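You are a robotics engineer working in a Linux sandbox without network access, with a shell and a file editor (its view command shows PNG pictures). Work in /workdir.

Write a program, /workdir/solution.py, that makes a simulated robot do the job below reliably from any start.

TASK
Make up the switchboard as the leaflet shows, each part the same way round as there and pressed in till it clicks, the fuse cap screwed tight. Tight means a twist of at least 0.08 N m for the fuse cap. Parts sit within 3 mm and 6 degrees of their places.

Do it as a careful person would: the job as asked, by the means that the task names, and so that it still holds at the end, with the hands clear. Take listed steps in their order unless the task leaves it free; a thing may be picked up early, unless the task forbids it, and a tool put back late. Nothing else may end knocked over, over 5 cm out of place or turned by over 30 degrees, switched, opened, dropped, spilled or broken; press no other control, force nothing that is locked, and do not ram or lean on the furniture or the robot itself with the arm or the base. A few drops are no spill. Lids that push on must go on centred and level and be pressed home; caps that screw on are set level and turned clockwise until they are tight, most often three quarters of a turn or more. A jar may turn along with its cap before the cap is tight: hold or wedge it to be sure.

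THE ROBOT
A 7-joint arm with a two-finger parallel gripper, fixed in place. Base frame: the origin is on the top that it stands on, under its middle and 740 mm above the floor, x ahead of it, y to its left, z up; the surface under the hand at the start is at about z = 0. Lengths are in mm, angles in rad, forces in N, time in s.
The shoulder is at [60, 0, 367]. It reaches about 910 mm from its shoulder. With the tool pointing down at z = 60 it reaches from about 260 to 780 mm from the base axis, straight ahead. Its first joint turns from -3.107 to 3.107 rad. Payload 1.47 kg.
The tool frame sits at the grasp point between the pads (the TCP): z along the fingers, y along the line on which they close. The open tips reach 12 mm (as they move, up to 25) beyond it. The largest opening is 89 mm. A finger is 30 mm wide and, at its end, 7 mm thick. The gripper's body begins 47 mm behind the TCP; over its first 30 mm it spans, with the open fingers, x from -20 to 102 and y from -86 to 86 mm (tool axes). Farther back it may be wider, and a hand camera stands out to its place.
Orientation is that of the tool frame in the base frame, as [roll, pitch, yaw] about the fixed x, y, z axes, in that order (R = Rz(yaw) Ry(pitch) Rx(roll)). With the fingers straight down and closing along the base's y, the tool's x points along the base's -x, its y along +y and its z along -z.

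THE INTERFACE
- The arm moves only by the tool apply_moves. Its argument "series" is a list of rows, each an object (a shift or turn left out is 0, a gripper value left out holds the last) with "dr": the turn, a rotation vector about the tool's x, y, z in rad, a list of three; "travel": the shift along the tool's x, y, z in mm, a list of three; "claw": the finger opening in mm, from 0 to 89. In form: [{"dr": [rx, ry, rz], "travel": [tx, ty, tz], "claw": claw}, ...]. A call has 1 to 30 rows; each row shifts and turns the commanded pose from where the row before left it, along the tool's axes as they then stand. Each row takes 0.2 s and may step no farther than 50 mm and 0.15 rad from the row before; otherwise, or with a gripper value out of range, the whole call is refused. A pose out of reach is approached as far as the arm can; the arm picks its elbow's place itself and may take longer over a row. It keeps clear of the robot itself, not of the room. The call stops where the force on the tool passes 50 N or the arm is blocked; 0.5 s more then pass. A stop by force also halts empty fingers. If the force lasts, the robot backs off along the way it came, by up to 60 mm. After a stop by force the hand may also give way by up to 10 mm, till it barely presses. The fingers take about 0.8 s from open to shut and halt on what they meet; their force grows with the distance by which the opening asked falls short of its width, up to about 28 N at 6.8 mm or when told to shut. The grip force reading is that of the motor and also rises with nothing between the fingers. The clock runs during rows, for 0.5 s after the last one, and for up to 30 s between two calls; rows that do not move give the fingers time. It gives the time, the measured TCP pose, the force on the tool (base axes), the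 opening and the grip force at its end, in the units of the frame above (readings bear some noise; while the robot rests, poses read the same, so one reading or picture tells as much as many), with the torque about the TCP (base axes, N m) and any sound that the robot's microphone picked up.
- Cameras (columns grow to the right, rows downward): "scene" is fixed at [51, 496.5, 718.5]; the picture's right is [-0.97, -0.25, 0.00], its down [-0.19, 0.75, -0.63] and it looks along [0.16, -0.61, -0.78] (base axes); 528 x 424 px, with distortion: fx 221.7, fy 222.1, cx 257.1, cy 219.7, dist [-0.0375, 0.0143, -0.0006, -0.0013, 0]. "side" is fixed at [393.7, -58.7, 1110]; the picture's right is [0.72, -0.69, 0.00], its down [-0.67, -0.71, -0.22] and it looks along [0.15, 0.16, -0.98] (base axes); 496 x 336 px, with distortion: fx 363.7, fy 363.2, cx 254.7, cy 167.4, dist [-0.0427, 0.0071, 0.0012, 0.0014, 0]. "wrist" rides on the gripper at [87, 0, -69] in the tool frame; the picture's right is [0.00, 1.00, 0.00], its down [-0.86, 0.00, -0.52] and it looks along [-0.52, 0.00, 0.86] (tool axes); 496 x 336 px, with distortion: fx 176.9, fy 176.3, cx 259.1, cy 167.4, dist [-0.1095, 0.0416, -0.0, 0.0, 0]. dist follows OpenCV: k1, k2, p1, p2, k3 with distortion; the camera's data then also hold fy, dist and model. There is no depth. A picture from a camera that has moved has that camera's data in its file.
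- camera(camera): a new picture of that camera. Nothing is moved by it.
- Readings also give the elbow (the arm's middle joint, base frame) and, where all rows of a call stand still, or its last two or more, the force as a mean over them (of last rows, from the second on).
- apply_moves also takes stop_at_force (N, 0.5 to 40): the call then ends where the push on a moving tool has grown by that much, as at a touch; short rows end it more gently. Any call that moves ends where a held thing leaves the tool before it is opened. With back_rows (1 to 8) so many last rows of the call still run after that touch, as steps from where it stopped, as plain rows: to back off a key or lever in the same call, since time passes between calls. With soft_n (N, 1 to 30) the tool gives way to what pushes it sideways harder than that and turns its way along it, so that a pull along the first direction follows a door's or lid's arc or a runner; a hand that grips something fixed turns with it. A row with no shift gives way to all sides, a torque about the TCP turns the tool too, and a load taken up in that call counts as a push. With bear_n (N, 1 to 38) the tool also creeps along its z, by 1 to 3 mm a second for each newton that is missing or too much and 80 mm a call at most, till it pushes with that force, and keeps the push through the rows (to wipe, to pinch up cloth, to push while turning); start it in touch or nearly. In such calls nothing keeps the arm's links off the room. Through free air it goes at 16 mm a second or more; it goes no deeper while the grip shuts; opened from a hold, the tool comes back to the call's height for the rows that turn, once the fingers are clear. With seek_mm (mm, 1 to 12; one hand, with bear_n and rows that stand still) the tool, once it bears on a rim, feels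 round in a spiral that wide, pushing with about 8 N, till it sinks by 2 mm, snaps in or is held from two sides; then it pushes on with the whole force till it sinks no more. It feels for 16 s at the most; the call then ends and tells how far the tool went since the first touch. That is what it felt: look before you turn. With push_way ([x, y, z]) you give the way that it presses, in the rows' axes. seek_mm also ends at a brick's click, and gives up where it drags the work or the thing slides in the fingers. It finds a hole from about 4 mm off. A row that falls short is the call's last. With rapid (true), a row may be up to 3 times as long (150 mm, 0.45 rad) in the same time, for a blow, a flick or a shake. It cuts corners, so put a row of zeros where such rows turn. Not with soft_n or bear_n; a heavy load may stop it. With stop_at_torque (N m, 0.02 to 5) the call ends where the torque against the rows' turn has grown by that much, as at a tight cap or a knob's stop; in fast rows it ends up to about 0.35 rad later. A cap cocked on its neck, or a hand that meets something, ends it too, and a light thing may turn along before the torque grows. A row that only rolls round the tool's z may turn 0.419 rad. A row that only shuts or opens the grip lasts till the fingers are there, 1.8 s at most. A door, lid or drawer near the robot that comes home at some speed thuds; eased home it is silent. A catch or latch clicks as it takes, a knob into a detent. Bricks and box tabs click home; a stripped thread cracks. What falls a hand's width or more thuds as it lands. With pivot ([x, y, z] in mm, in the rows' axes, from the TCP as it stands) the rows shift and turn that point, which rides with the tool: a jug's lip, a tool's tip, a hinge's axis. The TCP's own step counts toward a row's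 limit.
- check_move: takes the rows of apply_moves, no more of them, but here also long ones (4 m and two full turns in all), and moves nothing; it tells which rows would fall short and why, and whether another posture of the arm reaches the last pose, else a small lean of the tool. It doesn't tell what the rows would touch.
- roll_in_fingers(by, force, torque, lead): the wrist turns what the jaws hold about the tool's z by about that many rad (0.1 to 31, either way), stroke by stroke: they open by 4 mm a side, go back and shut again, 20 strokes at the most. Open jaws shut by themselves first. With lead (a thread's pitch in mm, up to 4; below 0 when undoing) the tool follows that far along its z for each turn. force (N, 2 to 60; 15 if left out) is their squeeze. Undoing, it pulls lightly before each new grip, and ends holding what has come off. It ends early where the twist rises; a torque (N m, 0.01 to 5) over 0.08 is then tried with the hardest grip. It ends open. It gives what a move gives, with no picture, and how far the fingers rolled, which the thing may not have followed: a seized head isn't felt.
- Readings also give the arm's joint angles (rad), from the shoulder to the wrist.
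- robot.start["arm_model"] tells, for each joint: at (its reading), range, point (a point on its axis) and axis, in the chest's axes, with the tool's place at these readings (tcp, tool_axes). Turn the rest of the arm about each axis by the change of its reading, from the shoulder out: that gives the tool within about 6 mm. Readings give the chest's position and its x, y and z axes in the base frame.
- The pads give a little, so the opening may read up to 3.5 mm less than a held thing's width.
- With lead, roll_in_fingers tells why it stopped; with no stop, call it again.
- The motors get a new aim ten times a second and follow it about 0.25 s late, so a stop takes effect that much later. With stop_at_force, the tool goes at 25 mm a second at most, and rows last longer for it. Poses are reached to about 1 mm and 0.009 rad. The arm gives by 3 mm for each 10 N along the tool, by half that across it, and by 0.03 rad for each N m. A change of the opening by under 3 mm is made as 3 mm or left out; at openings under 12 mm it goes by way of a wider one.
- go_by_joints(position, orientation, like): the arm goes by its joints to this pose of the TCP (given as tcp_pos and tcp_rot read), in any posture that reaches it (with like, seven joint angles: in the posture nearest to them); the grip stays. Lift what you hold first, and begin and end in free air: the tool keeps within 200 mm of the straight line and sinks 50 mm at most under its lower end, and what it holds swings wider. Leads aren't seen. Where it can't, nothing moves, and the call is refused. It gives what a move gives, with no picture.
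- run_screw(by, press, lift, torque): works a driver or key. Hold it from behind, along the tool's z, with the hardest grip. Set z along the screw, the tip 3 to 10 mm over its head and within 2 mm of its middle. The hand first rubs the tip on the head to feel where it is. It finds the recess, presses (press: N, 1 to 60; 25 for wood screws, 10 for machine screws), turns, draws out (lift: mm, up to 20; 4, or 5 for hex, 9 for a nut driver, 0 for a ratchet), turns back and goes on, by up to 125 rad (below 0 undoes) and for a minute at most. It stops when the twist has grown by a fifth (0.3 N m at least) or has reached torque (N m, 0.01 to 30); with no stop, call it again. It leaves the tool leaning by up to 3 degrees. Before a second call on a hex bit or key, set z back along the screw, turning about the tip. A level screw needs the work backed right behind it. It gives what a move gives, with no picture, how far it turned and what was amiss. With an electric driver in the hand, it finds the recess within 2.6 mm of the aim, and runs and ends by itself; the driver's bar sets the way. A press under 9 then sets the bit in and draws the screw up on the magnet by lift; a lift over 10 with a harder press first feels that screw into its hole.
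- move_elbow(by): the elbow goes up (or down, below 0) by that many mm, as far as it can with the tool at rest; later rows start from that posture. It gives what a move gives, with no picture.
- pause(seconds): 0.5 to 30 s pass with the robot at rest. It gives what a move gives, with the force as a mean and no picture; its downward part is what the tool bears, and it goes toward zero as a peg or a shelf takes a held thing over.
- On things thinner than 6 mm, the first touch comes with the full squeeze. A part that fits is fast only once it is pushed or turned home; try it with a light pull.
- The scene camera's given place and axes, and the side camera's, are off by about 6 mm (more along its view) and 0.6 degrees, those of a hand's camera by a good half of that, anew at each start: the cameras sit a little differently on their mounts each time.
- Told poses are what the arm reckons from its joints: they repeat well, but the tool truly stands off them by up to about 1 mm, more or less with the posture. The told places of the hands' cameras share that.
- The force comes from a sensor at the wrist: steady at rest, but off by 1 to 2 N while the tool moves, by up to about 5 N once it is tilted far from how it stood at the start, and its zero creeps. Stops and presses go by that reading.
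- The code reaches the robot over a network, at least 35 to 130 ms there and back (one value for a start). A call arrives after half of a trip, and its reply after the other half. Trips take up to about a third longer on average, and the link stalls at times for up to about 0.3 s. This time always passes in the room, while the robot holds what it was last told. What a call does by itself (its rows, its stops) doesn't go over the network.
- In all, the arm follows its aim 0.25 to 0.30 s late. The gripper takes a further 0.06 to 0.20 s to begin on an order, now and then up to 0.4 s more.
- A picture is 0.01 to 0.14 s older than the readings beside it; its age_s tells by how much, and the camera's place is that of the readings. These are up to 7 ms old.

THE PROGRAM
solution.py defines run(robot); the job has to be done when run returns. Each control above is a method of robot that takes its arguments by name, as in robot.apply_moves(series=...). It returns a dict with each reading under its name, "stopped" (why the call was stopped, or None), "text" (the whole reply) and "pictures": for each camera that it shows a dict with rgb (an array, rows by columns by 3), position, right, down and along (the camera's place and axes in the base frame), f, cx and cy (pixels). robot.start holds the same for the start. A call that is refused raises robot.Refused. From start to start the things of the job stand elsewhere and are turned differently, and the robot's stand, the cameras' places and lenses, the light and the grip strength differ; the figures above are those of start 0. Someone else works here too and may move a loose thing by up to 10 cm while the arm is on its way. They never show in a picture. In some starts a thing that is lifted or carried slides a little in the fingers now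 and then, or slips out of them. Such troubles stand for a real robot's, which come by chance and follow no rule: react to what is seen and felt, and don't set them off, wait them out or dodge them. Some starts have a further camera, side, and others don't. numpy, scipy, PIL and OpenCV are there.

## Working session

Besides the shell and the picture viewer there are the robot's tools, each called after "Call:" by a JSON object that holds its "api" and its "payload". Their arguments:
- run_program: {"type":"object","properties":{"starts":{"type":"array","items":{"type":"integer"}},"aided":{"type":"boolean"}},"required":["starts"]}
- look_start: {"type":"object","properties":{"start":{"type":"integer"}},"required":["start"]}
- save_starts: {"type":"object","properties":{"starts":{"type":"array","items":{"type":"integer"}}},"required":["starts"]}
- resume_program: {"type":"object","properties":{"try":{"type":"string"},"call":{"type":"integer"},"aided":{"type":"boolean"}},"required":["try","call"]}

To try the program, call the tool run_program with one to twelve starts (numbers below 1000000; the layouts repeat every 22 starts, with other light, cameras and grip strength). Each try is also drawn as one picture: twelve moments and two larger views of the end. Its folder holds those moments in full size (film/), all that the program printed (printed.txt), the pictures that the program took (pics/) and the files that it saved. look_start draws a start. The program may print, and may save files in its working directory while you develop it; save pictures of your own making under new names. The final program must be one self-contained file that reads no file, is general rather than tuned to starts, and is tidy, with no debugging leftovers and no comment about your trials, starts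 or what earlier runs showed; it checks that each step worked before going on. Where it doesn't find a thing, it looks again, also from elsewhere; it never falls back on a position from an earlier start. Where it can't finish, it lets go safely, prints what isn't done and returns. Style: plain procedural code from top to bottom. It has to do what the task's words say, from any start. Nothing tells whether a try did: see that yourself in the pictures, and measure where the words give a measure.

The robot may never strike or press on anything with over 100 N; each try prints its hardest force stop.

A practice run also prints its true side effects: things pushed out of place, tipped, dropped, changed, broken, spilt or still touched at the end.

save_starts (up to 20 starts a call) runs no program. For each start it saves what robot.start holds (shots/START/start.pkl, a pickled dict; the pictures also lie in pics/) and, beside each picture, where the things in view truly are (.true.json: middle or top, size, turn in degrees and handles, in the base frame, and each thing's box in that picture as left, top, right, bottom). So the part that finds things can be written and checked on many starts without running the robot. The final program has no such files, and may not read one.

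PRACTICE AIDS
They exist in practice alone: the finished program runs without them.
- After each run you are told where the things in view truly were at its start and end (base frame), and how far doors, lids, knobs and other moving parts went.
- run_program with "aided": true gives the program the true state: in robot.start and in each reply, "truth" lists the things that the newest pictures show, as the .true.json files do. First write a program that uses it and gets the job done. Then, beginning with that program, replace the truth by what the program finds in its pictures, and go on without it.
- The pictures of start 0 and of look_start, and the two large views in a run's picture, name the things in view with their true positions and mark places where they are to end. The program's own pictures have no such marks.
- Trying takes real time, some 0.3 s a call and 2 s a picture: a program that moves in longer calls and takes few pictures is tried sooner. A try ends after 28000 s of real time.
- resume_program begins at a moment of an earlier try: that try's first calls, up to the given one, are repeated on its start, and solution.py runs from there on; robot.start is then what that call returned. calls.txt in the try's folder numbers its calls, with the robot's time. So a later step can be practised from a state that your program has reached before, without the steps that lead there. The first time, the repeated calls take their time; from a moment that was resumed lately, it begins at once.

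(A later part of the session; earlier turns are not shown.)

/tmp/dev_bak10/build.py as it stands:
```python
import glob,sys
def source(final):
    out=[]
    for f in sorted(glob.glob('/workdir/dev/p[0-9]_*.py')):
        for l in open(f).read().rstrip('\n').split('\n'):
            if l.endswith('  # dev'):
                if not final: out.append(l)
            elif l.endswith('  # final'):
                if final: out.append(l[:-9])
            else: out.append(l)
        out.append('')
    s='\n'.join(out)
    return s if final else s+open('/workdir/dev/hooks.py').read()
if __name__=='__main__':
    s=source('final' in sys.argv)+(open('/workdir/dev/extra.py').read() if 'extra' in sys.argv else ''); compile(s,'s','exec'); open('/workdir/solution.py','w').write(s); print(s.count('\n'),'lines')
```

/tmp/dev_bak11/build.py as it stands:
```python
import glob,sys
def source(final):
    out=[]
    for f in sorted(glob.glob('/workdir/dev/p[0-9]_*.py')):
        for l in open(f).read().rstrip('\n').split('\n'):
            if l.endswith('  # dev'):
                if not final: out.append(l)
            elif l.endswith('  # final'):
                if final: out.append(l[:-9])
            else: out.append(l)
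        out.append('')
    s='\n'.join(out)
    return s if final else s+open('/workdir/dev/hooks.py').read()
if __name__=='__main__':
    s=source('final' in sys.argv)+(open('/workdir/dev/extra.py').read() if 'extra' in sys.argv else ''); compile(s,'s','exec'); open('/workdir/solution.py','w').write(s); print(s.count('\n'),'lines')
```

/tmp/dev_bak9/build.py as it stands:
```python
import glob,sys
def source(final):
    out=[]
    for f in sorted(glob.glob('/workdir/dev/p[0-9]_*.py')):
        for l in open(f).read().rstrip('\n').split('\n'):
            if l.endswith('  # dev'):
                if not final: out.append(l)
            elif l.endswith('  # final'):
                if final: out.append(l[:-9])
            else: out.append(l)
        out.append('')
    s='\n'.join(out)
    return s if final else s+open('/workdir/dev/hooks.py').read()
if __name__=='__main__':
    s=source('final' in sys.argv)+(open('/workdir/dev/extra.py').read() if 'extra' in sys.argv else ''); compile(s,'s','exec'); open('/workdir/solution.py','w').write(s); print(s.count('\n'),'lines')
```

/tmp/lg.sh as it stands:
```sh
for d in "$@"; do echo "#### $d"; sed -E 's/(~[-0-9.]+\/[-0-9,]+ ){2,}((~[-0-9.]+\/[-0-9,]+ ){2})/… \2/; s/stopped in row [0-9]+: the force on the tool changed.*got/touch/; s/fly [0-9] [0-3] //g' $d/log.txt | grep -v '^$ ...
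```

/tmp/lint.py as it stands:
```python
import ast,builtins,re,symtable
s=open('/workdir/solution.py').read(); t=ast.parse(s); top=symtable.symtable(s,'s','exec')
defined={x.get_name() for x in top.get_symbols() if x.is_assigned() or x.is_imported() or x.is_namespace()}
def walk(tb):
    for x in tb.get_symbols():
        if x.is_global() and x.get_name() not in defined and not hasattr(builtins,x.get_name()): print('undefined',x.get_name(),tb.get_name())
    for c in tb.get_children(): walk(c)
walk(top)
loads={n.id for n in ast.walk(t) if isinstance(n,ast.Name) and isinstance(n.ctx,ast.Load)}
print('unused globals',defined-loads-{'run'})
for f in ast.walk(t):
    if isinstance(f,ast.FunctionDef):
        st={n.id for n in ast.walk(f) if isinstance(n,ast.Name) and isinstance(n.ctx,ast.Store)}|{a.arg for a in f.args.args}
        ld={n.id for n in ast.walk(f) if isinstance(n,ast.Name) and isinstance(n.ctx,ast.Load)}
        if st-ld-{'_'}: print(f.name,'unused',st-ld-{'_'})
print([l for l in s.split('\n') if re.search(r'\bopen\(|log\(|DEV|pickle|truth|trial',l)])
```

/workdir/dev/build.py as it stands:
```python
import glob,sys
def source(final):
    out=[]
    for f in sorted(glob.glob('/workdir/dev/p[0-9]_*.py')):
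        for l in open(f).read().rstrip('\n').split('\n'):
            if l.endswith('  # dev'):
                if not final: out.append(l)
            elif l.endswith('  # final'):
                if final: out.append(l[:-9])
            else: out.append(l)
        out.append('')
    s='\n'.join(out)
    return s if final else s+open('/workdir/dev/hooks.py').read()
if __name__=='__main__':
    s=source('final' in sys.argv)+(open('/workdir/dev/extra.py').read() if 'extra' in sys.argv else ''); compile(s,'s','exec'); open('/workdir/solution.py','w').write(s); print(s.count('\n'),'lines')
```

```bash
cd /workdir; W=200 bash /tmp/lg.sh runs/048_start254 | head -40; W=260 bash /tmp/lg.sh runs/047_start276 | sed -n '/== 18/,$p';  W=200 bash /tmp/lg.sh runs/047_start253 | sed -n '/== 18/,$p'
```

```text
#### runs/048_start254
#0 
== 1 earth bar t=164.8 real 180
#1 #2 inspect earth bar {'earth bar': 1.6}
    moved 0.1 0.0° t0
NO PLAN earth bar
#3 #4 #5 #6 inspect earth bar {'earth bar': 1.54}
    moved 0.2 0.1° t0
NO PLAN earth bar
take fuse holder stage 0 cost 0.3 lean 0 open 55
#7 inspect fuse holder {'fuse holder': 1.67}
    moved 1.2 1.0° t0
grasp True [-0.6 -0.3  0.3] 44.7 of 45.0
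#8 grip 0.43 0.46  [-1.3  0.3 -0.7] [ 0. -2.  1.] set down [ 0.1 -0.2  0.1] touch
#9 inspect fuse holder {'fuse holder': 1.54}
    moved 1.1 0.4° t0
#10 #11 #12 #13 inspect earth bar {'earth bar': 1.58}
    moved 0.3 0.0° t0
NO PLAN earth bar
draw earth bar [-32.  32.   0.]
drawn [-29.5  29.5  -0.4] [ 1.5 -0.1  7.4] None
#14 #15 take earth bar fit cost -0.3 lean 0 open 29
#16 inspect earth bar {'earth bar': 1.21}
    moved 1.0 0.1° t0
grasp True [ 0.2 -1.4 -0.1] 11.9 of 12.0
#17 grip 0.65 0.62  [-0.1  0.4 -0.9] [0. 1. 1.] board 1.00 [0.1 0.3] 0.00 floor -1.5 probe 1.3 True … ~2.2/-4,4,21 ~1.2/-4,5,23 click
== 2 grid t=303.8 real 397
#18 #19 board 1.00 [-0.2  0.4] -0.03     
take grid fit cost -0.6 lean 0 open 60
#20 grid scatter 0 share 0.91
grasp True [ 0.2  0.1 -0.1] 49.9 of 50.0
#21 grip 0.60 0.62  [-0.4  0.3  0.2] [-0.  0.  0.] floor -1.5 probe 4.2 True thumb 1.0 … ~3.7/-4,4,18 ~2.8/-4,4,20 click
thumb lift -0.2
== 3 lamp t=352.6 real 468
take lamp fit cost -0.1 lean 0 open 62
#22 inspect lamp {'lamp': 1.77, 'bell push': 1.4, 'power switch': 1.32}
    moved 0.3 0.1° t0
grasp True [-0.4  0.1  0.6] 44.7 of 45.0
#23 grip -0.36 0.55  [-5.7 -0.3  5.7] [ 1. -8.  0.] board 0.60 [-1.8  0.7] -0.03 floor 5.5 probe 26.1 True seek 18.1 [-1.5 -0.1] ~12.0/-2,2,6 no click
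thumb 13.3 … ~8.1/-4,1,14 ~3.8/-2,-0,10 click
== 18 fuse cap t=934.0 real 1769
#62 #63 inspect fuse cap {'fuse cap': 1.58}
    moved 0.6 6.2° t0
take fuse cap stage 0 cost 5.3 lean 36 open 46
refused [-1.02  0.04 -0.13  2.6  -0.03  1.11 -0.74] [-1.05  0.18  0.    2.72 -0.04  0.88 -0.01] it found no way there; nothing moved
refused [-0.98  0.11 -0.12  2.66 -0.03  1.   -0.38] [-1.05  0.18  0.    2.72 -0.04  0.88 -0.01] it found no way there; nothing moved
refused [-0.96  0.15 -0.12  2.68 -0.02  0.94 -0.21] [-1.05  0.18  0.    2.72 -0.04  0.88 -0.01] it found no way there; nothing moved
refused [-0.94  0.16 -0.12  2.7  -0.02  0.91 -0.12] [-1.05  0.18  0.    2.72 -0.04  0.88 -0.01] it found no way there; nothing moved
#64 inspect fuse cap {'fuse cap': 1.56}
    moved 0.2 6.2° t0
#65 #66 inspect fuse cap {'fuse cap': 1.55}
    moved 0.3 5.1° t0
take fuse cap stage 0 cost 5.2 lean 36 open 46
#67 inspect fuse cap {'fuse cap': 1.53}
    moved 0.1 5.5° t0
#68 #69 inspect fuse cap {'fuse cap': 1.6}
    moved 0.2 5.2° t0
take fuse cap stage 0 cost 5.2 lean 36 open 46
#70 inspect fuse cap {'fuse cap': 1.55}
    moved 0.2 7.4° t0
grasp True [0.3 0.4 0.3] 18.8 of 18.8
[out of reach, approached as far as the arm can: row 2 (row 2: the arm would meet the robot] [stop: the held thing left the tool; the commanded pose is now the measured one] LOST fuse cap 0.0 [-154. -159.   47.]
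missed fuse cap
#71 #72 #73 #74 #75 inspect fuse cap {'fuse cap': 1.49}
    moved 0.5 3.5° t179
take fuse cap stage 90 cost 7.5 lean 27 open 46
#76 inspect fuse cap {'fuse cap': 1.64}
    moved 0.1 5.0° t179
grasp True [ 0.5  0.2 -0.2] 18.8 of 18.8
#77 grip 0.70 0.73  [-1.5  0.6  0.8] [-0. -0.  0.] set down [ 0.6 -0.2 -0.2] touch
#78 inspect fuse cap {'fuse cap': 1.82}
    moved 1.2 0.3° t89
#79 #80 inspect fuse cap {'fuse cap': 1.62}
    moved 0.9 0.2° t90
take fuse cap stage 28 cost 2.5 lean 0 open 46
#81 inspect fuse cap {'fuse cap': 1.7}
    moved 0.4 0.3° t90
grasp True [ 0.4 -0.1  0.4] 18.8 of 18.8
[stop: the held thing left the tool; the commanded pose is now the measured one] LOST fuse cap 0.0 [-164. -183.   48.]
missed fuse cap
#82 #83 #84 #85 #86 inspect fuse cap {'fuse cap': 1.57}
    moved 0.6 5.2° t90
take fuse cap stage 28 cost 2.5 lean 0 open 46
#87 inspect fuse cap {'fuse cap': 1.62}
    moved 0.3 0.1° t90
grasp True [ 0.4 -0.2 -0.1] 18.8 of 18.8
#88 grip 0.78 0.80  [-1.1  0.6 -0.9] [-0.  1.  0.] set down [-0.3 -0.4 -1.3] touch
#89 inspect fuse cap {'fuse cap': 1.62}
    moved 5.7 2.6° t0
take fuse cap fit cost -0.2 lean 0 open 46
#90 inspect fuse cap {'fuse cap': 1.66}
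    moved 0.7 1.3° t0
grasp True [ 0.6 -0.7  0.2] 18.8 of 18.8
#91 grip 0.80 0.74  [-1.7  1.3 -0.8] [ 0. -9. -0.] board 0.87 [-1.5  0.2] 359.61 floor -1.5 probe 2.5 True rolled 12.008 [ 419.4 -298.7  105.4]
[stop: the twist at the wrist rose to the torque asked for] rolled 12.375 [ 419.3 -298.6  106.2]
END t=1212 real 2233
== 18 fuse cap t=1153.7 real 1944
#88 #89 inspect fuse cap {'fuse cap': 1.47}
    moved 0.7 5.8° t111
take fuse cap stage 90 cost 5.4 lean 18 open 28
#90 inspect fuse cap {'fuse cap': 1.39}
    moved 9.9 69.8° t42
#91 #92 inspect fuse cap {'fuse cap': 1.41}
    moved 9.7 68.1° t110
take fuse cap stage 89 cost 5.4 lean 18 open 35
#93 inspect fuse cap {'fuse cap': 1.56}
    moved 6.6 21.5° t89
#94 #95 inspect fuse cap {'fuse cap': 1.67}
    moved 0.1 0.2° t89
take fuse cap stage 90 cost 5.1 lean 0 open 46
#96 inspect fuse cap {'fuse cap': 1.65}
    moved 0.2 0.9° t90
grasp True [-0.   0.2  0.5] 18.0 of 18.0
#97 grip 0.84 0.86  [-0.3  0.4 -0.7] [-0. -1.  1.] set down [-0.3 -0.5  0.5] touch
#98 inspect fuse cap {'fuse cap': 1.68}
    moved 2.4 0.9° t89
#99 #100 inspect fuse cap {'fuse cap': 1.76}
    moved 1.2 2.0° t90
take fuse cap stage 28 cost 2.5 lean 0 open 46
#101 inspect fuse cap {'fuse cap': 1.76}
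    moved 0.2 0.1° t90
grasp True [ 0.2  0.1 -0.1] 18.7 of 18.8
#102 grip 0.72 0.72  [-0.4  0.  -0.1] [0. 1. 0.] set down [ 0.1 -0.1 -0.6] touch
#103 inspect fuse cap {'fuse cap': 1.57}
    moved 18.4 180.0° t179
#104 #105 inspect fuse cap {'fuse cap': 1.64}
    moved 0.7 2.7° t179
take fuse cap stage 90 cost 7.5 lean 27 open 46
#106 inspect fuse cap {'fuse cap': 1.73}
    moved 0.3 1.0° t179
grasp True [ 0.5 -0.6 -0. ] 18.7 of 18.8
#107 grip 0.80 0.82  [-1.9  0.5  0.8] [-0. -1.  0.] set down [-0.2 -0.  -0.1] touch
#108 inspect fuse cap {'fuse cap': 1.79}
    moved 1.0 0.3° t89
#109 #110 inspect fuse cap {'fuse cap': 1.77}
    moved 0.1 0.2° t90
take fuse cap stage 28 cost 2.5 lean 0 open 46
#111 inspect fuse cap {'fuse cap': 1.77}
    moved 0.2 0.1° t89
grasp True [0.  0.1 0.9] 18.7 of 18.8
#112 grip 0.77 0.78  [-0.5  0.1 -0.3] [0. 2. 0.] set down [ 0.6  0.7 -0.7] touch
#113 inspect fuse cap {'fuse cap': 1.72}
    moved 2.9 1.4° t0
take fuse cap fit cost -0.2 lean 0 open 46
#114 inspect fuse cap {'fuse cap': 1.7}
    moved 0.6 0.4° t0
grasp True [-0.6  0.1  0.5] 18.7 of 18.8
#115 grip 0.77 0.78  [-0.4  0.9  0.2] [-0.  2.  0.] board 0.75 [ 0.9 -0.2] -0.19 floor -1.5 probe 2.6 True rolled 12.008 [ 297.8 -281.6  104.7]
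[stop: the twist at the wrist rose to the torque asked for] rolled 12.357 [ 297.8 -281.6  104.6]
END t=1422 real 2345
```

```bash
cd /workdir; for d in runs/0{36,39,41,47,48}_*; do W=400 bash /tmp/lg.sh $d | awk -v r=${d: -3} '/^== /{s=$3" "$4} / grip /{for(i=1;i<=NF;i++) if($i=="grip"){b=$(i+1);a=$(i+2);t=$(i+3)}; if(t!="SLID" && a-b>.25) print r,s,$0}' ; done | sed -E 's/t=[0-9.]+//; s/board [0-9.]+ \[[^]]*\] [-0-9.]+//; s/ +/ /g' | cut -c1-190
```

```text
135 fan regulator #54 grip 0.02 0.40 [-2.5 -0.4 2.9] [ 1. -3. 0.] set down [0.2 0.6 2.9] touch
136 fan regulator #45 grip 0.03 0.40 [-1.1 -0.3 3.1] [ 1. -2. -0.] set down [-0.1 0.3 5.1] touch
137 light switch #27 grip -0.03 0.54 [-0.7 -0.2 4.5] [ 0. -0. -0.] floor 5.5 probe 20.7 True seek 12.9 [-1.3 0. ] ~6.9/-3,0,6 no click
137 bell push #36 grip 0.08 0.52 [-1. -0.7 2.8] [ 0. -1. 1.] floor 5.5 probe 23.2 True seek 16.3 [-0.3 -1.4] ~8.9/-1,0,2 ~5.3/-1,0,3 ~4.1/-3,1,8 no click
140 fan regulator #50 grip -0.13 0.49 [0.2 0.2 4.1] [1. 1. 0.] floor 5.5 probe 24.8 True seek 6.4 [ 0. -0.5] ~0.8/-0,-0,2 ~0.7/-1,-1,3 ~0.6/-2,-1,6 no click
142 light switch #32 grip -0.24 0.53 [-2.1 -0.5 7.1] [-0. 1. -0.] floor 5.0 probe 23.6 True seek 13.2 [-0.1 0.1] ~7.1/-2,0,7 no click
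142 socket fly 2 -0 #56 grip -0.11 0.38 [-1.4 -0.1 3.3] [-0. -4. 0.] set down [ 0.5 -0.6 4.4] touch
142 socket #66 grip 0.18 0.47 [-1.3 -0. 3.1] [-0. -1. 0.] floor 6.5 probe 23.4 True seek 5.9 [-0.7 -0.3] no click
143 light switch #32 grip -0.04 0.47 [-1.7 1. 6.8] [-0. 0. 1.] floor 6.0 probe 22.1 True seek 13.3 [-0.2 0.5] ~6.6/-2,2,6 no click
167 fan regulator #43 grip -0.28 0.48 [0.1 0.8 3.6] [ 1. -1. -0.] floor 4.5 probe 26.1 True seek 6.4 [-0.4 0.9] ~1.5/-2,1,3 ~1.4/-4,1,7 no click
170 fan regulator #45 grip -0.12 0.19 [-0.2 0. 1.7] [ 0. -3. -0.] set down [ 0.2 -0.8 3.8] touch
171 knob #76 grip 0.17 0.48 [ 0.5 0.2 -2.8] [ 0. 1. -0.] set down [-0.3 0.1 -0.9] touch
211 fan regulator #43 grip 0.12 0.53 [-0.3 -0.4 3. ] [ 1. 0. -0.] floor 6.0 probe 23.6 True seek 4.9 [-1.2 -0.3] no click
253 fuse holder #28 grip -0.05 0.54 [-0.4 1.3 5. ] [-0. 1. 1.] floor 5.5 probe 21.7 True seek 13.7 [ 0.3 -0.8] ~6.9/-2,2,5 no click
253 fan regulator #45 grip 0.11 0.54 [-2.8 0.8 1.9] [ 0. -7. 0.] set down [-0.1 0.2 4.2] touch
253 fan regulator #48 grip -0.25 0.45 [0.5 0. 4.9] [ 1. -0. 0.] floor 6.5 probe 24.1 True seek 7.5 [-0.7 -0.3] ~0.9/-0,0,2 ~0.8/-1,1,4 ~0.8/-0,1,6 no click
267 fan regulator #49 grip -0.04 0.37 [-2.6 -0.7 3.5] [ 1. -2. 0.] set down [-0.1 0.2 4. ] touch
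276 light switch #25 grip -0.49 0.47 [-7.9 0.5 2.9] [ -0. -17. 0.] floor 6.0 probe 18.7 True ~12.0/-2,2,6 no click
276 light switch #29 grip -0.20 0.52 [-1.3 0.2 7.6] [-0. 0. -1.] floor 6.0 probe 22.2 True seek 16.2 [0.6 0.3] ~9.2/-2,2,5 ~8.4/-3,2,8 no click
276 fan regulator #33 grip -0.41 0.47 [-2.8 0.5 6.2] [ 0. -3. 0.] floor 6.5 probe 21.5 True seek 8.7 [-1.8 -0.6] ~2.0/-1,1,4 ~1.6/-1,2,9 no click
254 lamp #23 grip -0.36 0.55 [-5.7 -0.3 5.7] [ 1. -8. 0.] floor 5.5 probe 26.1 True seek 18.1 [-1.5 -0.1] ~12.0/-2,2,6 no click
```

```bash
cd /workdir; python3 dev/build.py final && python3 /tmp/lint.py; awk 'length>120' solution.py; diff final_v1.py solution.py | grep -c '^[<>]'; python3 dev/build.py
```

```text
1980 lines
unused globals set()
['        table.append(-2.5 * np.log1p(np.min(squares, axis=0) / slack / 3) - .5 * np.log(length + 1))']
129
2067 lines
```

Call:
{"api": "run_program", "payload": {"starts": [172,173,174,175,176,177,178,179,180,181,182,183]}}

```text
start 172: the program ran to its end; ended at 1195 s after 812 calls; force stops 0; side effects: none; picture: runs/049_start172/film.png
truly, at the start (base frame, mm): neutral bar middle [554.0, -41.0, 21.0], turned -51.0 degrees; earth bar middle [598.0, 40.0, 21.0], turned -41.0 degrees; grey grid middle [372.0, 181.0, 26.0], turned -45.0 degrees; indicator lamp middle [274.0, 106.0, 29.0], turned -45.0 degrees; fuse holder middle [558.0, -206.0, 30.0], turned -145.0 degrees; light switch middle [519.0, 89.0, 30.0], turned 33.0 degrees; light switch middle [237.0, 144.0, 30.0], turned -45.0 degrees; light switch middle [620.0, -240.0, 30.0], turned -45.0 degrees; bell push middle [658.0, -277.0, 30.0], turned -45.0 degrees; fan regulator middle [236.0, 34.0, 32.0], turned -45.0 degrees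; socket module middle [291.0, -21.0, 28.0], turned -45.0 degrees; socket module middle [524.0, -390.0, 16.0], turned 152.0 degrees; charger module middle [499.0, -310.0, 24.0], turned -90.0 degrees; power switch middle [312.0, 69.0, 30.0], turned -45.0 degrees; power switch middle [716.0, -342.0, 30.0], turned 137.0 degrees; gold face plate middle [733.0, -180.0, 28.0], turned -45.0 degrees
truly, at the end (base frame, mm): neutral bar middle [427.0, -54.0, 25.0], turned -45.0 degrees; earth bar middle [498.0, -125.0, 25.0], turned -45.0 degrees; grey grid middle [463.0, -90.0, 59.0], turned -45.0 degrees; indicator lamp middle [429.0, -7.0, 60.0], turned -45.0 degrees; fuse holder middle [445.0, -24.0, 62.0], turned 135.0 degrees; light switch middle [479.0, -57.0, 62.0], turned -44.0 degrees; light switch middle [495.0, -74.0, 62.0], turned -45.0 degrees; light switch middle [462.0, -41.0, 62.0], turned -45.0 degrees; bell push middle [512.0, -90.0, 62.0], turned -45.0 degrees; fan regulator middle [537.0, -116.0, 63.0], turned -45.0 degrees; socket module middle [439.0, -114.0, 59.0], turned -45.0 degrees; socket module middle [389.0, -64.0, 59.0], turned -45.0 degrees; charger module middle [489.0, -164.0, 59.0], turned -45.0 degrees; power switch middle [414.0, -89.0, 62.0], turned -45.0 degrees; power switch middle [464.0, -139.0, 62.0], turned -45.0 degrees; gold face plate middle [463.0, -90.0, 69.0], turned -45.0 degrees
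The switchboard is made up.
fitted 19

start 173: the program ran to its end; ended at 1121 s after 765 calls; force stops 0; side effects: none; picture: runs/049_start173/film.png
truly, at the start (base frame, mm): neutral bar middle [571.0, 14.0, 21.0], turned -117.0 degrees; earth bar middle [649.0, -115.0, 21.0], turned 174.0 degrees; grey grid middle [407.0, 146.0, 26.0], turned -45.0 degrees; indicator lamp middle [310.0, 71.0, 29.0], turned -45.0 degrees; fuse holder middle [602.0, -234.0, 30.0], turned -102.0 degrees; light switch middle [385.0, -4.0, 30.0], turned -45.0 degrees; light switch middle [272.0, 108.0, 30.0], turned -45.0 degrees; light switch middle [655.0, -275.0, 30.0], turned -45.0 degrees; bell push middle [759.0, -395.0, 30.0], turned 87.0 degrees; fan regulator middle [272.0, -1.0, 32.0], turned -45.0 degrees; socket module middle [400.0, -264.0, 16.0], turned -139.0 degrees; socket module middle [593.0, -422.0, 16.0], turned -130.0 degrees; charger module middle [504.0, -370.0, 16.0], turned 142.0 degrees; power switch middle [347.0, 33.0, 30.0], turned -45.0 degrees; power switch middle [716.0, -330.0, 30.0], turned -130.0 degrees; gold face plate middle [768.0, -215.0, 28.0], turned -45.0 degrees
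truly, at the end (base frame, mm): neutral bar middle [463.0, -89.0, 25.0], turned -45.0 degrees; earth bar middle [533.0, -160.0, 25.0], turned 134.0 degrees; grey grid middle [498.0, -125.0, 59.0], turned -45.0 degrees; indicator lamp middle [464.0, -42.0, 61.0], turned -46.0 degrees; fuse holder middle [481.0, -59.0, 61.0], turned -45.0 degrees; light switch middle [514.0, -92.0, 61.0], turned -45.0 degrees; light switch middle [531.0, -109.0, 62.0], turned -45.0 degrees; light switch middle [498.0, -75.0, 62.0], turned -45.0 degrees; bell push middle [547.0, -126.0, 62.0], turned -45.0 degrees; fan regulator middle [572.0, -151.0, 63.0], turned -45.0 degrees; socket module middle [474.0, -148.0, 59.0], turned -45.0 degrees; socket module middle [424.0, -98.0, 59.0], turned -45.0 degrees; charger module middle [523.0, -199.0, 59.0], turned 135.0 degrees; power switch middle [449.0, -123.0, 61.0], turned -45.0 degrees; power switch middle [499.0, -173.0, 62.0], turned -45.0 degrees; gold face plate middle [498.0, -125.0, 69.0], turned -45.0 degrees
The switchboard is made up.
fitted 19

start 174: the program ran to its end; ended at 1253 s after 855 calls; force stops 0; side effects: none; picture: runs/049_start174/film.png
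truly, at the start (base frame, mm): neutral bar middle [451.0, 78.0, 21.0], turned 133.0 degrees; earth bar middle [516.0, 103.0, 21.0], turned 8.0 degrees; grey grid middle [337.0, 216.0, 26.0], turned -45.0 degrees; indicator lamp middle [239.0, 141.0, 29.0], turned -45.0 degrees; fuse holder middle [547.0, -167.0, 30.0], turned -45.0 degrees; light switch middle [307.0, 47.0, 30.0], turned -157.0 degrees; light switch middle [195.0, 211.0, 30.0], turned 31.0 degrees; light switch middle [585.0, -204.0, 30.0], turned -45.0 degrees; bell push middle [672.0, -322.0, 30.0], turned 134.0 degrees; fan regulator middle [201.0, 69.0, 32.0], turned -45.0 degrees; socket module middle [255.0, 15.0, 28.0], turned -45.0 degrees; socket module middle [543.0, -367.0, 21.0], turned 151.0 degrees; charger module middle [356.0, -215.0, 16.0], turned 33.0 degrees; power switch middle [276.0, 104.0, 30.0], turned -45.0 degrees; power switch middle [660.0, -279.0, 30.0], turned -45.0 degrees; gold face plate middle [697.0, -144.0, 28.0], turned -45.0 degrees
truly, at the end (base frame, mm): neutral bar middle [392.0, -19.0, 25.0], turned 135.0 degrees; earth bar middle [463.0, -90.0, 25.0], turned -46.0 degrees; grey grid middle [428.0, -54.0, 59.0], turned -45.0 degrees; indicator lamp middle [394.0, 28.0, 61.0], turned -45.0 degrees; fuse holder middle [410.0, 12.0, 61.0], turned -45.0 degrees; light switch middle [460.0, -38.0, 61.0], turned -45.0 degrees; light switch middle [444.0, -21.0, 61.0], turned -45.0 degrees; light switch middle [427.0, -5.0, 61.0], turned -45.0 degrees; bell push middle [477.0, -55.0, 61.0], turned -46.0 degrees; fan regulator middle [502.0, -80.0, 63.0], turned -45.0 degrees; socket module middle [354.0, -28.0, 59.0], turned -45.0 degrees; socket module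 middle [404.0, -78.0, 59.0], turned -45.0 degrees; charger module middle [453.0, -128.0, 59.0], turned -46.0 degrees; power switch middle [428.0, -103.0, 62.0], turned -45.0 degrees; power switch middle [379.0, -53.0, 62.0], turned -45.0 degrees; gold face plate middle [428.0, -54.0, 69.0], turned -45.0 degrees
The switchboard is made up.
fitted 19

start 175: the program ran to its end; ended at 1142 s after 793 calls; force stops 0; side effects: none; picture: runs/049_start175/film.png
truly, at the start (base frame, mm): cartridge fuse middle [490.0, 414.0, 28.0], turned 0.0 degrees; neutral bar middle [434.0, 395.0, 21.0], turned -4.0 degrees; earth bar middle [545.0, 428.0, 21.0], turned -101.0 degrees; grey grid middle [235.0, 391.0, 26.0], turned 0.0 degrees; indicator lamp middle [219.0, 269.0, 29.0], turned 0.0 degrees; fuse holder middle [646.0, 257.0, 30.0], turned -25.0 degrees; light switch middle [325.0, 269.0, 30.0], turned 0.0 degrees; light switch middle [166.0, 269.0, 30.0], turned 0.0 degrees; light switch middle [708.0, 269.0, 30.0], turned 0.0 degrees; bell push middle [761.0, 269.0, 30.0], turned 0.0 degrees; fan regulator middle [243.0, 191.0, 32.0], turned 0.0 degrees; socket module middle [320.0, 191.0, 28.0], turned 0.0 degrees; socket module middle [700.0, 121.0, 16.0], turned 94.0 degrees; charger module middle [628.0, 109.0, 16.0], turned -30.0 degrees; power switch middle [272.0, 269.0, 30.0], turned 0.0 degrees; power switch middle [814.0, 269.0, 30.0], turned 0.0 degrees
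truly, at the end (base frame, mm): neutral bar middle [440.0, 264.0, 25.0], turned 0.0 degrees; earth bar middle [540.0, 264.0, 25.0], turned 0.0 degrees; grey grid middle [490.0, 264.0, 59.0], turned 0.0 degrees; indicator lamp middle [408.0, 299.0, 60.0], turned -1.0 degrees; fuse holder middle [432.0, 298.0, 62.0], turned 0.0 degrees; light switch middle [479.0, 299.0, 61.0], turned -1.0 degrees; light switch middle [502.0, 298.0, 62.0], turned 0.0 degrees; light switch middle [455.0, 298.0, 61.0], turned -2.0 degrees; bell push middle [526.0, 298.0, 61.0], turned 0.0 degrees; fan regulator middle [561.0, 298.0, 63.0], turned -1.0 degrees; socket module middle [420.0, 231.0, 59.0], turned 0.0 degrees; socket module middle [490.0, 230.0, 59.0], turned -1.0 degrees; charger module middle [561.0, 230.0, 59.0], turned 0.0 degrees; power switch middle [455.0, 231.0, 62.0], turned 0.0 degrees; power switch middle [525.0, 230.0, 62.0], turned -1.0 degrees; gold face plate middle [490.0, 264.0, 69.0], turned 0.0 degrees
The switchboard is made up.
fitted 19

start 176: the program ran to its end; ended at 1078 s after 751 calls; force stops 0; side effects: none; picture: runs/049_start176/film.png
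truly, at the start (base frame, mm): cartridge fuse middle [490.0, 364.0, 28.0], turned 0.0 degrees; neutral bar middle [583.0, 331.0, 21.0], turned 57.0 degrees; earth bar middle [399.0, 385.0, 21.0], turned -2.0 degrees; grey grid middle [235.0, 341.0, 26.0], turned 0.0 degrees; indicator lamp middle [219.0, 219.0, 29.0], turned 0.0 degrees; fuse holder middle [655.0, 219.0, 30.0], turned 0.0 degrees; light switch middle [431.0, 337.0, 30.0], turned -54.0 degrees; light switch middle [166.0, 219.0, 30.0], turned 0.0 degrees; light switch middle [708.0, 219.0, 30.0], turned 0.0 degrees; bell push middle [761.0, 219.0, 30.0], turned 0.0 degrees; fan regulator middle [243.0, 141.0, 32.0], turned 0.0 degrees; socket module middle [320.0, 141.0, 28.0], turned 0.0 degrees; socket module middle [733.0, 49.0, 16.0], turned -84.0 degrees; charger module middle [451.0, 43.0, 16.0], turned -43.0 degrees; power switch middle [272.0, 219.0, 30.0], turned 0.0 degrees; power switch middle [856.0, 223.0, 30.0], turned -109.0 degrees
truly, at the end (base frame, mm): neutral bar middle [440.0, 214.0, 25.0], turned -1.0 degrees; earth bar middle [540.0, 214.0, 25.0], turned -1.0 degrees; grey grid middle [490.0, 214.0, 59.0], turned 0.0 degrees; indicator lamp middle [408.0, 249.0, 61.0], turned 0.0 degrees; fuse holder middle [432.0, 248.0, 62.0], turned 0.0 degrees; light switch middle [502.0, 248.0, 61.0], turned 0.0 degrees; light switch middle [479.0, 248.0, 62.0], turned -1.0 degrees; light switch middle [455.0, 248.0, 61.0], turned -2.0 degrees; bell push middle [526.0, 248.0, 62.0], turned 0.0 degrees; fan regulator middle [561.0, 248.0, 63.0], turned 0.0 degrees; socket module middle [420.0, 181.0, 59.0], turned 0.0 degrees; socket module middle [490.0, 180.0, 59.0], turned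 0.0 degrees; charger module middle [561.0, 180.0, 59.0], turned -1.0 degrees; power switch middle [455.0, 180.0, 62.0], turned 0.0 degrees; power switch middle [525.0, 179.0, 62.0], turned 0.0 degrees; gold face plate middle [490.0, 214.0, 69.0], turned -1.0 degrees
The switchboard is made up.
fitted 19

start 177: the program ran to its end; ended at 1048 s after 728 calls; force stops 0; side effects: none; picture: runs/049_start177/film.png
truly, at the start (base frame, mm): neutral bar middle [561.0, 60.0, 21.0], turned 94.0 degrees; earth bar middle [665.0, -70.0, 21.0], turned -78.0 degrees; grey grid middle [407.0, 146.0, 26.0], turned -45.0 degrees; indicator lamp middle [310.0, 71.0, 29.0], turned -45.0 degrees; fuse holder middle [618.0, -238.0, 30.0], turned -45.0 degrees; light switch middle [385.0, -4.0, 30.0], turned -45.0 degrees; light switch middle [256.0, 213.0, 18.0], turned -53.0 degrees; light switch middle [655.0, -275.0, 30.0], turned -45.0 degrees; bell push middle [693.0, -313.0, 30.0], turned -45.0 degrees; fan regulator middle [272.0, -1.0, 32.0], turned -45.0 degrees; socket module middle [326.0, -56.0, 28.0], turned -45.0 degrees; socket module middle [640.0, -402.0, 28.0], turned 141.0 degrees; charger module middle [517.0, -329.0, 24.0], turned -83.0 degrees; power switch middle [347.0, 33.0, 30.0], turned -45.0 degrees; power switch middle [749.0, -383.0, 30.0], turned 177.0 degrees; gold face plate middle [768.0, -215.0, 28.0], turned -45.0 degrees
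truly, at the end (base frame, mm): neutral bar middle [464.0, -89.0, 25.0], turned -45.0 degrees; earth bar middle [534.0, -160.0, 25.0], turned -45.0 degrees; grey grid middle [499.0, -124.0, 59.0], turned -45.0 degrees; indicator lamp middle [465.0, -42.0, 61.0], turned -44.0 degrees; fuse holder middle [481.0, -59.0, 61.0], turned -45.0 degrees; light switch middle [515.0, -92.0, 61.0], turned -45.0 degrees; light switch middle [532.0, -108.0, 61.0], turned -45.0 degrees; light switch middle [498.0, -75.0, 61.0], turned -45.0 degrees; bell push middle [548.0, -125.0, 62.0], turned -45.0 degrees; fan regulator middle [573.0, -150.0, 63.0], turned -45.0 degrees; socket module middle [425.0, -99.0, 59.0], turned -45.0 degrees; socket module middle [475.0, -149.0, 59.0], turned -45.0 degrees; charger module middle [525.0, -198.0, 59.0], turned -45.0 degrees; power switch middle [450.0, -124.0, 61.0], turned -45.0 degrees; power switch middle [500.0, -173.0, 62.0], turned -45.0 degrees; gold face plate middle [499.0, -124.0, 69.0], turned -45.0 degrees
The switchboard is made up.
fitted 19

start 178: the program ran to its end; ended at 1124 s after 761 calls; force stops 0; side effects: none; picture: runs/049_start178/film.png
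truly, at the start (base frame, mm): neutral bar middle [573.0, 47.0, 21.0], turned 18.0 degrees; earth bar middle [639.0, -109.0, 21.0], turned -84.0 degrees; grey grid middle [407.0, 146.0, 26.0], turned -45.0 degrees; indicator lamp middle [310.0, 71.0, 29.0], turned -45.0 degrees; fuse holder middle [618.0, -238.0, 30.0], turned -45.0 degrees; light switch middle [385.0, -4.0, 30.0], turned -45.0 degrees; light switch middle [232.0, 160.0, 30.0], turned -1.0 degrees; light switch middle [655.0, -275.0, 30.0], turned -45.0 degrees; bell push middle [693.0, -313.0, 30.0], turned -45.0 degrees; fan regulator middle [390.0, -223.0, 20.0], turned 69.0 degrees; socket module middle [326.0, -56.0, 28.0], turned -45.0 degrees; socket module middle [607.0, -476.0, 16.0], turned 51.0 degrees; charger module middle [459.0, -312.0, 16.0], turned -163.0 degrees; power switch middle [550.0, -17.0, 30.0], turned 27.0 degrees; power switch middle [756.0, -398.0, 30.0], turned 22.0 degrees; gold face plate middle [768.0, -215.0, 28.0], turned -45.0 degrees
truly, at the end (base frame, mm): neutral bar middle [463.0, -90.0, 25.0], turned 135.0 degrees; earth bar middle [533.0, -160.0, 25.0], turned -45.0 degrees; grey grid middle [498.0, -125.0, 59.0], turned -45.0 degrees; indicator lamp middle [464.0, -43.0, 61.0], turned -45.0 degrees; fuse holder middle [481.0, -60.0, 62.0], turned -45.0 degrees; light switch middle [514.0, -92.0, 61.0], turned -45.0 degrees; light switch middle [531.0, -109.0, 62.0], turned -45.0 degrees; light switch middle [498.0, -76.0, 61.0], turned -45.0 degrees; bell push middle [547.0, -126.0, 62.0], turned -45.0 degrees; fan regulator middle [572.0, -151.0, 63.0], turned -45.0 degrees; socket module middle [424.0, -99.0, 59.0], turned -45.0 degrees; socket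 module middle [474.0, -149.0, 59.0], turned -45.0 degrees; charger module middle [524.0, -199.0, 59.0], turned 135.0 degrees; power switch middle [449.0, -124.0, 62.0], turned -45.0 degrees; power switch middle [499.0, -174.0, 62.0], turned -45.0 degrees; gold face plate middle [498.0, -125.0, 69.0], turned -45.0 degrees
The switchboard is made up.
fitted 19

start 179: the program ran to its end; ended at 1255 s after 808 calls; force stops 0; side effects: none; picture: runs/049_start179/film.png
truly, at the start (base frame, mm): neutral bar middle [393.0, -289.0, 21.0], turned 83.0 degrees; earth bar middle [412.0, -431.0, 21.0], turned -91.0 degrees; grey grid middle [391.0, -85.0, 26.0], turned -90.0 degrees; indicator lamp middle [282.0, -51.0, 29.0], turned 28.0 degrees; fuse holder middle [269.0, -505.0, 30.0], turned -90.0 degrees; light switch middle [269.0, -175.0, 30.0], turned -90.0 degrees; light switch middle [278.0, 12.0, 30.0], turned 26.0 degrees; light switch middle [269.0, -558.0, 30.0], turned -90.0 degrees; bell push middle [261.0, -648.0, 30.0], turned -31.0 degrees; fan regulator middle [191.0, -93.0, 32.0], turned -90.0 degrees; socket module middle [191.0, -170.0, 28.0], turned -90.0 degrees; socket module middle [101.0, -626.0, 16.0], turned -143.0 degrees; charger module middle [150.0, -386.0, 28.0], turned -99.0 degrees; power switch middle [269.0, -122.0, 30.0], turned -90.0 degrees; power switch middle [257.0, -738.0, 18.0], turned 90.0 degrees; gold face plate middle [391.0, -595.0, 28.0], turned -90.0 degrees
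truly, at the end (base frame, mm): neutral bar middle [264.0, -290.0, 25.0], turned 90.0 degrees; earth bar middle [264.0, -390.0, 25.0], turned -90.0 degrees; grey grid middle [264.0, -340.0, 59.0], turned -90.0 degrees; indicator lamp middle [299.0, -258.0, 61.0], turned -90.0 degrees; fuse holder middle [298.0, -282.0, 62.0], turned -90.0 degrees; light switch middle [298.0, -329.0, 62.0], turned -90.0 degrees; light switch middle [298.0, -352.0, 62.0], turned -90.0 degrees; light switch middle [298.0, -305.0, 61.0], turned -91.0 degrees; bell push middle [298.0, -376.0, 62.0], turned -90.0 degrees; fan regulator middle [298.0, -411.0, 63.0], turned -90.0 degrees; socket module middle [230.0, -340.0, 59.0], turned -90.0 degrees; socket module middle [230.0, -270.0, 59.0], turned -90.0 degrees; charger module middle [230.0, -411.0, 59.0], turned -90.0 degrees; power switch middle [231.0, -305.0, 62.0], turned -90.0 degrees; power switch middle [230.0, -375.0, 62.0], turned -90.0 degrees; gold face plate middle [264.0, -340.0, 69.0], turned -90.0 degrees
The switchboard is made up.
fitted 19

start 180: the program ran to its end; ended at 1140 s after 777 calls; force stops 0; side effects: none; picture: runs/049_start180/film.png
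truly, at the start (base frame, mm): neutral bar middle [566.0, 19.0, 21.0], turned 162.0 degrees; earth bar middle [639.0, -82.0, 21.0], turned -45.0 degrees; grey grid middle [407.0, 146.0, 26.0], turned -45.0 degrees; indicator lamp middle [310.0, 71.0, 29.0], turned -45.0 degrees; fuse holder middle [665.0, -40.0, 30.0], turned -103.0 degrees; light switch middle [385.0, -4.0, 30.0], turned -45.0 degrees; light switch middle [272.0, 108.0, 30.0], turned -45.0 degrees; light switch middle [641.0, -256.0, 30.0], turned 19.0 degrees; bell push middle [693.0, -313.0, 30.0], turned -45.0 degrees; fan regulator middle [272.0, -1.0, 32.0], turned -45.0 degrees; socket module middle [326.0, -56.0, 28.0], turned -45.0 degrees; socket module middle [536.0, -387.0, 16.0], turned 58.0 degrees; charger module middle [566.0, -296.0, 28.0], turned -45.0 degrees; power switch middle [347.0, 33.0, 30.0], turned -45.0 degrees; power switch middle [731.0, -366.0, 30.0], turned 43.0 degrees; gold face plate middle [768.0, -215.0, 28.0], turned -45.0 degrees
truly, at the end (base frame, mm): neutral bar middle [463.0, -89.0, 25.0], turned 135.0 degrees; earth bar middle [534.0, -160.0, 25.0], turned -45.0 degrees; grey grid middle [498.0, -125.0, 59.0], turned -45.0 degrees; indicator lamp middle [464.0, -42.0, 61.0], turned -45.0 degrees; fuse holder middle [481.0, -59.0, 62.0], turned -45.0 degrees; light switch middle [498.0, -75.0, 61.0], turned -45.0 degrees; light switch middle [514.0, -92.0, 61.0], turned -45.0 degrees; light switch middle [531.0, -109.0, 61.0], turned -45.0 degrees; bell push middle [548.0, -125.0, 61.0], turned -45.0 degrees; fan regulator middle [572.0, -150.0, 63.0], turned -46.0 degrees; socket module middle [425.0, -99.0, 59.0], turned -45.0 degrees; socket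 module middle [474.0, -149.0, 59.0], turned -45.0 degrees; charger module middle [524.0, -199.0, 59.0], turned -45.0 degrees; power switch middle [449.0, -124.0, 62.0], turned -45.0 degrees; power switch middle [500.0, -173.0, 62.0], turned -44.0 degrees; gold face plate middle [498.0, -125.0, 69.0], turned -45.0 degrees
The switchboard is made up.
fitted 19

start 181: the program ran to its end; ended at 1162 s after 779 calls; force stops 0; side effects: none; picture: runs/049_start181/film.png
truly, at the start (base frame, mm): neutral bar middle [689.0, -63.0, 21.0], turned -63.0 degrees; earth bar middle [639.0, -82.0, 21.0], turned -45.0 degrees; grey grid middle [407.0, 146.0, 26.0], turned -45.0 degrees; indicator lamp middle [310.0, 71.0, 29.0], turned -45.0 degrees; fuse holder middle [525.0, 23.0, 30.0], turned 130.0 degrees; light switch middle [385.0, -4.0, 30.0], turned -45.0 degrees; light switch middle [228.0, 184.0, 25.0], turned -138.0 degrees; light switch middle [635.0, -272.0, 30.0], turned -6.0 degrees; bell push middle [693.0, -313.0, 30.0], turned -45.0 degrees; fan regulator middle [363.0, -186.0, 26.0], turned -144.0 degrees; socket module middle [326.0, -56.0, 28.0], turned -45.0 degrees; socket module middle [604.0, -354.0, 28.0], turned -126.0 degrees; charger module middle [441.0, -280.0, 16.0], turned 113.0 degrees; power switch middle [347.0, 33.0, 30.0], turned -45.0 degrees; power switch middle [769.0, -376.0, 30.0], turned -154.0 degrees; gold face plate middle [768.0, -215.0, 28.0], turned -45.0 degrees
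truly, at the end (base frame, mm): neutral bar middle [463.0, -89.0, 25.0], turned -45.0 degrees; earth bar middle [534.0, -160.0, 25.0], turned -45.0 degrees; grey grid middle [499.0, -124.0, 59.0], turned -45.0 degrees; indicator lamp middle [465.0, -42.0, 60.0], turned -45.0 degrees; fuse holder middle [481.0, -59.0, 61.0], turned 135.0 degrees; light switch middle [515.0, -92.0, 62.0], turned -45.0 degrees; light switch middle [531.0, -108.0, 62.0], turned -45.0 degrees; light switch middle [498.0, -75.0, 61.0], turned -45.0 degrees; bell push middle [548.0, -125.0, 62.0], turned -45.0 degrees; fan regulator middle [573.0, -150.0, 63.0], turned -45.0 degrees; socket module middle [425.0, -99.0, 59.0], turned -45.0 degrees; socket module middle [475.0, -148.0, 59.0], turned -45.0 degrees; charger module middle [525.0, -198.0, 59.0], turned 135.0 degrees; power switch middle [450.0, -123.0, 62.0], turned -45.0 degrees; power switch middle [500.0, -173.0, 62.0], turned -45.0 degrees; gold face plate middle [499.0, -124.0, 69.0], turned -45.0 degrees
The switchboard is made up.
fitted 19

start 182: the program ran to its end; ended at 1131 s after 737 calls; force stops 0; side effects: none; picture: runs/049_start182/film.png
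truly, at the start (base frame, mm): neutral bar middle [547.0, -13.0, 21.0], turned 170.0 degrees; earth bar middle [646.0, -93.0, 21.0], turned 147.0 degrees; grey grid middle [407.0, 146.0, 26.0], turned -45.0 degrees; indicator lamp middle [310.0, 71.0, 29.0], turned -45.0 degrees; fuse holder middle [674.0, -30.0, 30.0], turned 35.0 degrees; light switch middle [385.0, -4.0, 30.0], turned -45.0 degrees; light switch middle [272.0, 108.0, 30.0], turned -45.0 degrees; light switch middle [655.0, -275.0, 30.0], turned -45.0 degrees; bell push middle [693.0, -313.0, 30.0], turned -45.0 degrees; fan regulator middle [382.0, -236.0, 20.0], turned 156.0 degrees; socket module middle [311.0, -25.0, 28.0], turned 129.0 degrees; socket module middle [547.0, -414.0, 16.0], turned 111.0 degrees; charger module middle [505.0, -331.0, 22.0], turned 6.0 degrees; power switch middle [347.0, 33.0, 30.0], turned -45.0 degrees; power switch middle [730.0, -350.0, 30.0], turned -45.0 degrees; gold face plate middle [768.0, -215.0, 28.0], turned -45.0 degrees
truly, at the end (base frame, mm): neutral bar middle [462.0, -89.0, 25.0], turned 135.0 degrees; earth bar middle [533.0, -160.0, 25.0], turned 135.0 degrees; grey grid middle [498.0, -124.0, 59.0], turned -45.0 degrees; indicator lamp middle [464.0, -42.0, 61.0], turned -45.0 degrees; fuse holder middle [480.0, -59.0, 61.0], turned 135.0 degrees; light switch middle [514.0, -92.0, 62.0], turned -45.0 degrees; light switch middle [530.0, -108.0, 61.0], turned -45.0 degrees; light switch middle [497.0, -75.0, 62.0], turned -45.0 degrees; bell push middle [547.0, -125.0, 62.0], turned -45.0 degrees; fan regulator middle [572.0, -150.0, 63.0], turned -45.0 degrees; socket module middle [474.0, -148.0, 59.0], turned -45.0 degrees; socket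 module middle [424.0, -99.0, 59.0], turned -45.0 degrees; charger module middle [524.0, -198.0, 59.0], turned -45.0 degrees; power switch middle [449.0, -123.0, 62.0], turned -45.0 degrees; power switch middle [499.0, -173.0, 62.0], turned -45.0 degrees; gold face plate middle [498.0, -124.0, 69.0], turned -45.0 degrees
The switchboard is made up.
fitted 19

start 183: the program ran to its end; ended at 1095 s after 753 calls; force stops 0; side effects: none; picture: runs/049_start183/film.png
truly, at the start (base frame, mm): neutral bar middle [698.0, -52.0, 21.0], turned 140.0 degrees; earth bar middle [556.0, 42.0, 21.0], turned 141.0 degrees; grey grid middle [407.0, 146.0, 26.0], turned -45.0 degrees; indicator lamp middle [310.0, 71.0, 29.0], turned -45.0 degrees; fuse holder middle [607.0, -252.0, 30.0], turned 55.0 degrees; light switch middle [385.0, -4.0, 30.0], turned -45.0 degrees; light switch middle [272.0, 108.0, 30.0], turned -45.0 degrees; light switch middle [655.0, -275.0, 30.0], turned -45.0 degrees; bell push middle [693.0, -313.0, 30.0], turned -45.0 degrees; fan regulator middle [272.0, -1.0, 32.0], turned -45.0 degrees; socket module middle [354.0, -206.0, 16.0], turned 41.0 degrees; socket module middle [621.0, -351.0, 28.0], turned -45.0 degrees; charger module middle [402.0, -271.0, 16.0], turned -117.0 degrees; power switch middle [347.0, 33.0, 30.0], turned -45.0 degrees; power switch middle [759.0, -378.0, 30.0], turned -14.0 degrees; gold face plate middle [768.0, -215.0, 28.0], turned -45.0 degrees
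truly, at the end (base frame, mm): neutral bar middle [463.0, -90.0, 25.0], turned 135.0 degrees; earth bar middle [533.0, -161.0, 25.0], turned 135.0 degrees; grey grid middle [498.0, -125.0, 59.0], turned -45.0 degrees; indicator lamp middle [464.0, -43.0, 61.0], turned -46.0 degrees; fuse holder middle [481.0, -60.0, 61.0], turned -45.0 degrees; light switch middle [514.0, -93.0, 61.0], turned -45.0 degrees; light switch middle [531.0, -109.0, 61.0], turned -45.0 degrees; light switch middle [498.0, -76.0, 62.0], turned -46.0 degrees; bell push middle [547.0, -126.0, 62.0], turned -45.0 degrees; fan regulator middle [572.0, -151.0, 63.0], turned -45.0 degrees; socket module middle [474.0, -149.0, 59.0], turned -45.0 degrees; socket module middle [424.0, -99.0, 59.0], turned -45.0 degrees; charger module middle [524.0, -199.0, 59.0], turned -45.0 degrees; power switch middle [449.0, -125.0, 62.0], turned -45.0 degrees; power switch middle [499.0, -174.0, 62.0], turned -45.0 degrees; gold face plate middle [498.0, -125.0, 69.0], turned -45.0 degrees
The switchboard is made up.
fitted 19
```

```bash
cd /workdir && python3 dev/build.py final && wc -l solution.py && python3 /tmp/lint.py; awk 'length>120' solution.py | wc -l; grep -n "open(\|imwrite\|pickle\|truth" solution.py | head; grep -n "print(" solution.py
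```

```text
1980 lines
1980 solution.py
unused globals set()
['        table.append(-2.5 * np.log1p(np.min(squares, axis=0) / slack / 3) - .5 * np.log(length + 1))']
0
1977:        print('The switchboard is made up.')
1979:        print('Stopped: %s. Not fitted: %s.' % (trouble, ', '.join(WORLD['open'])))
```

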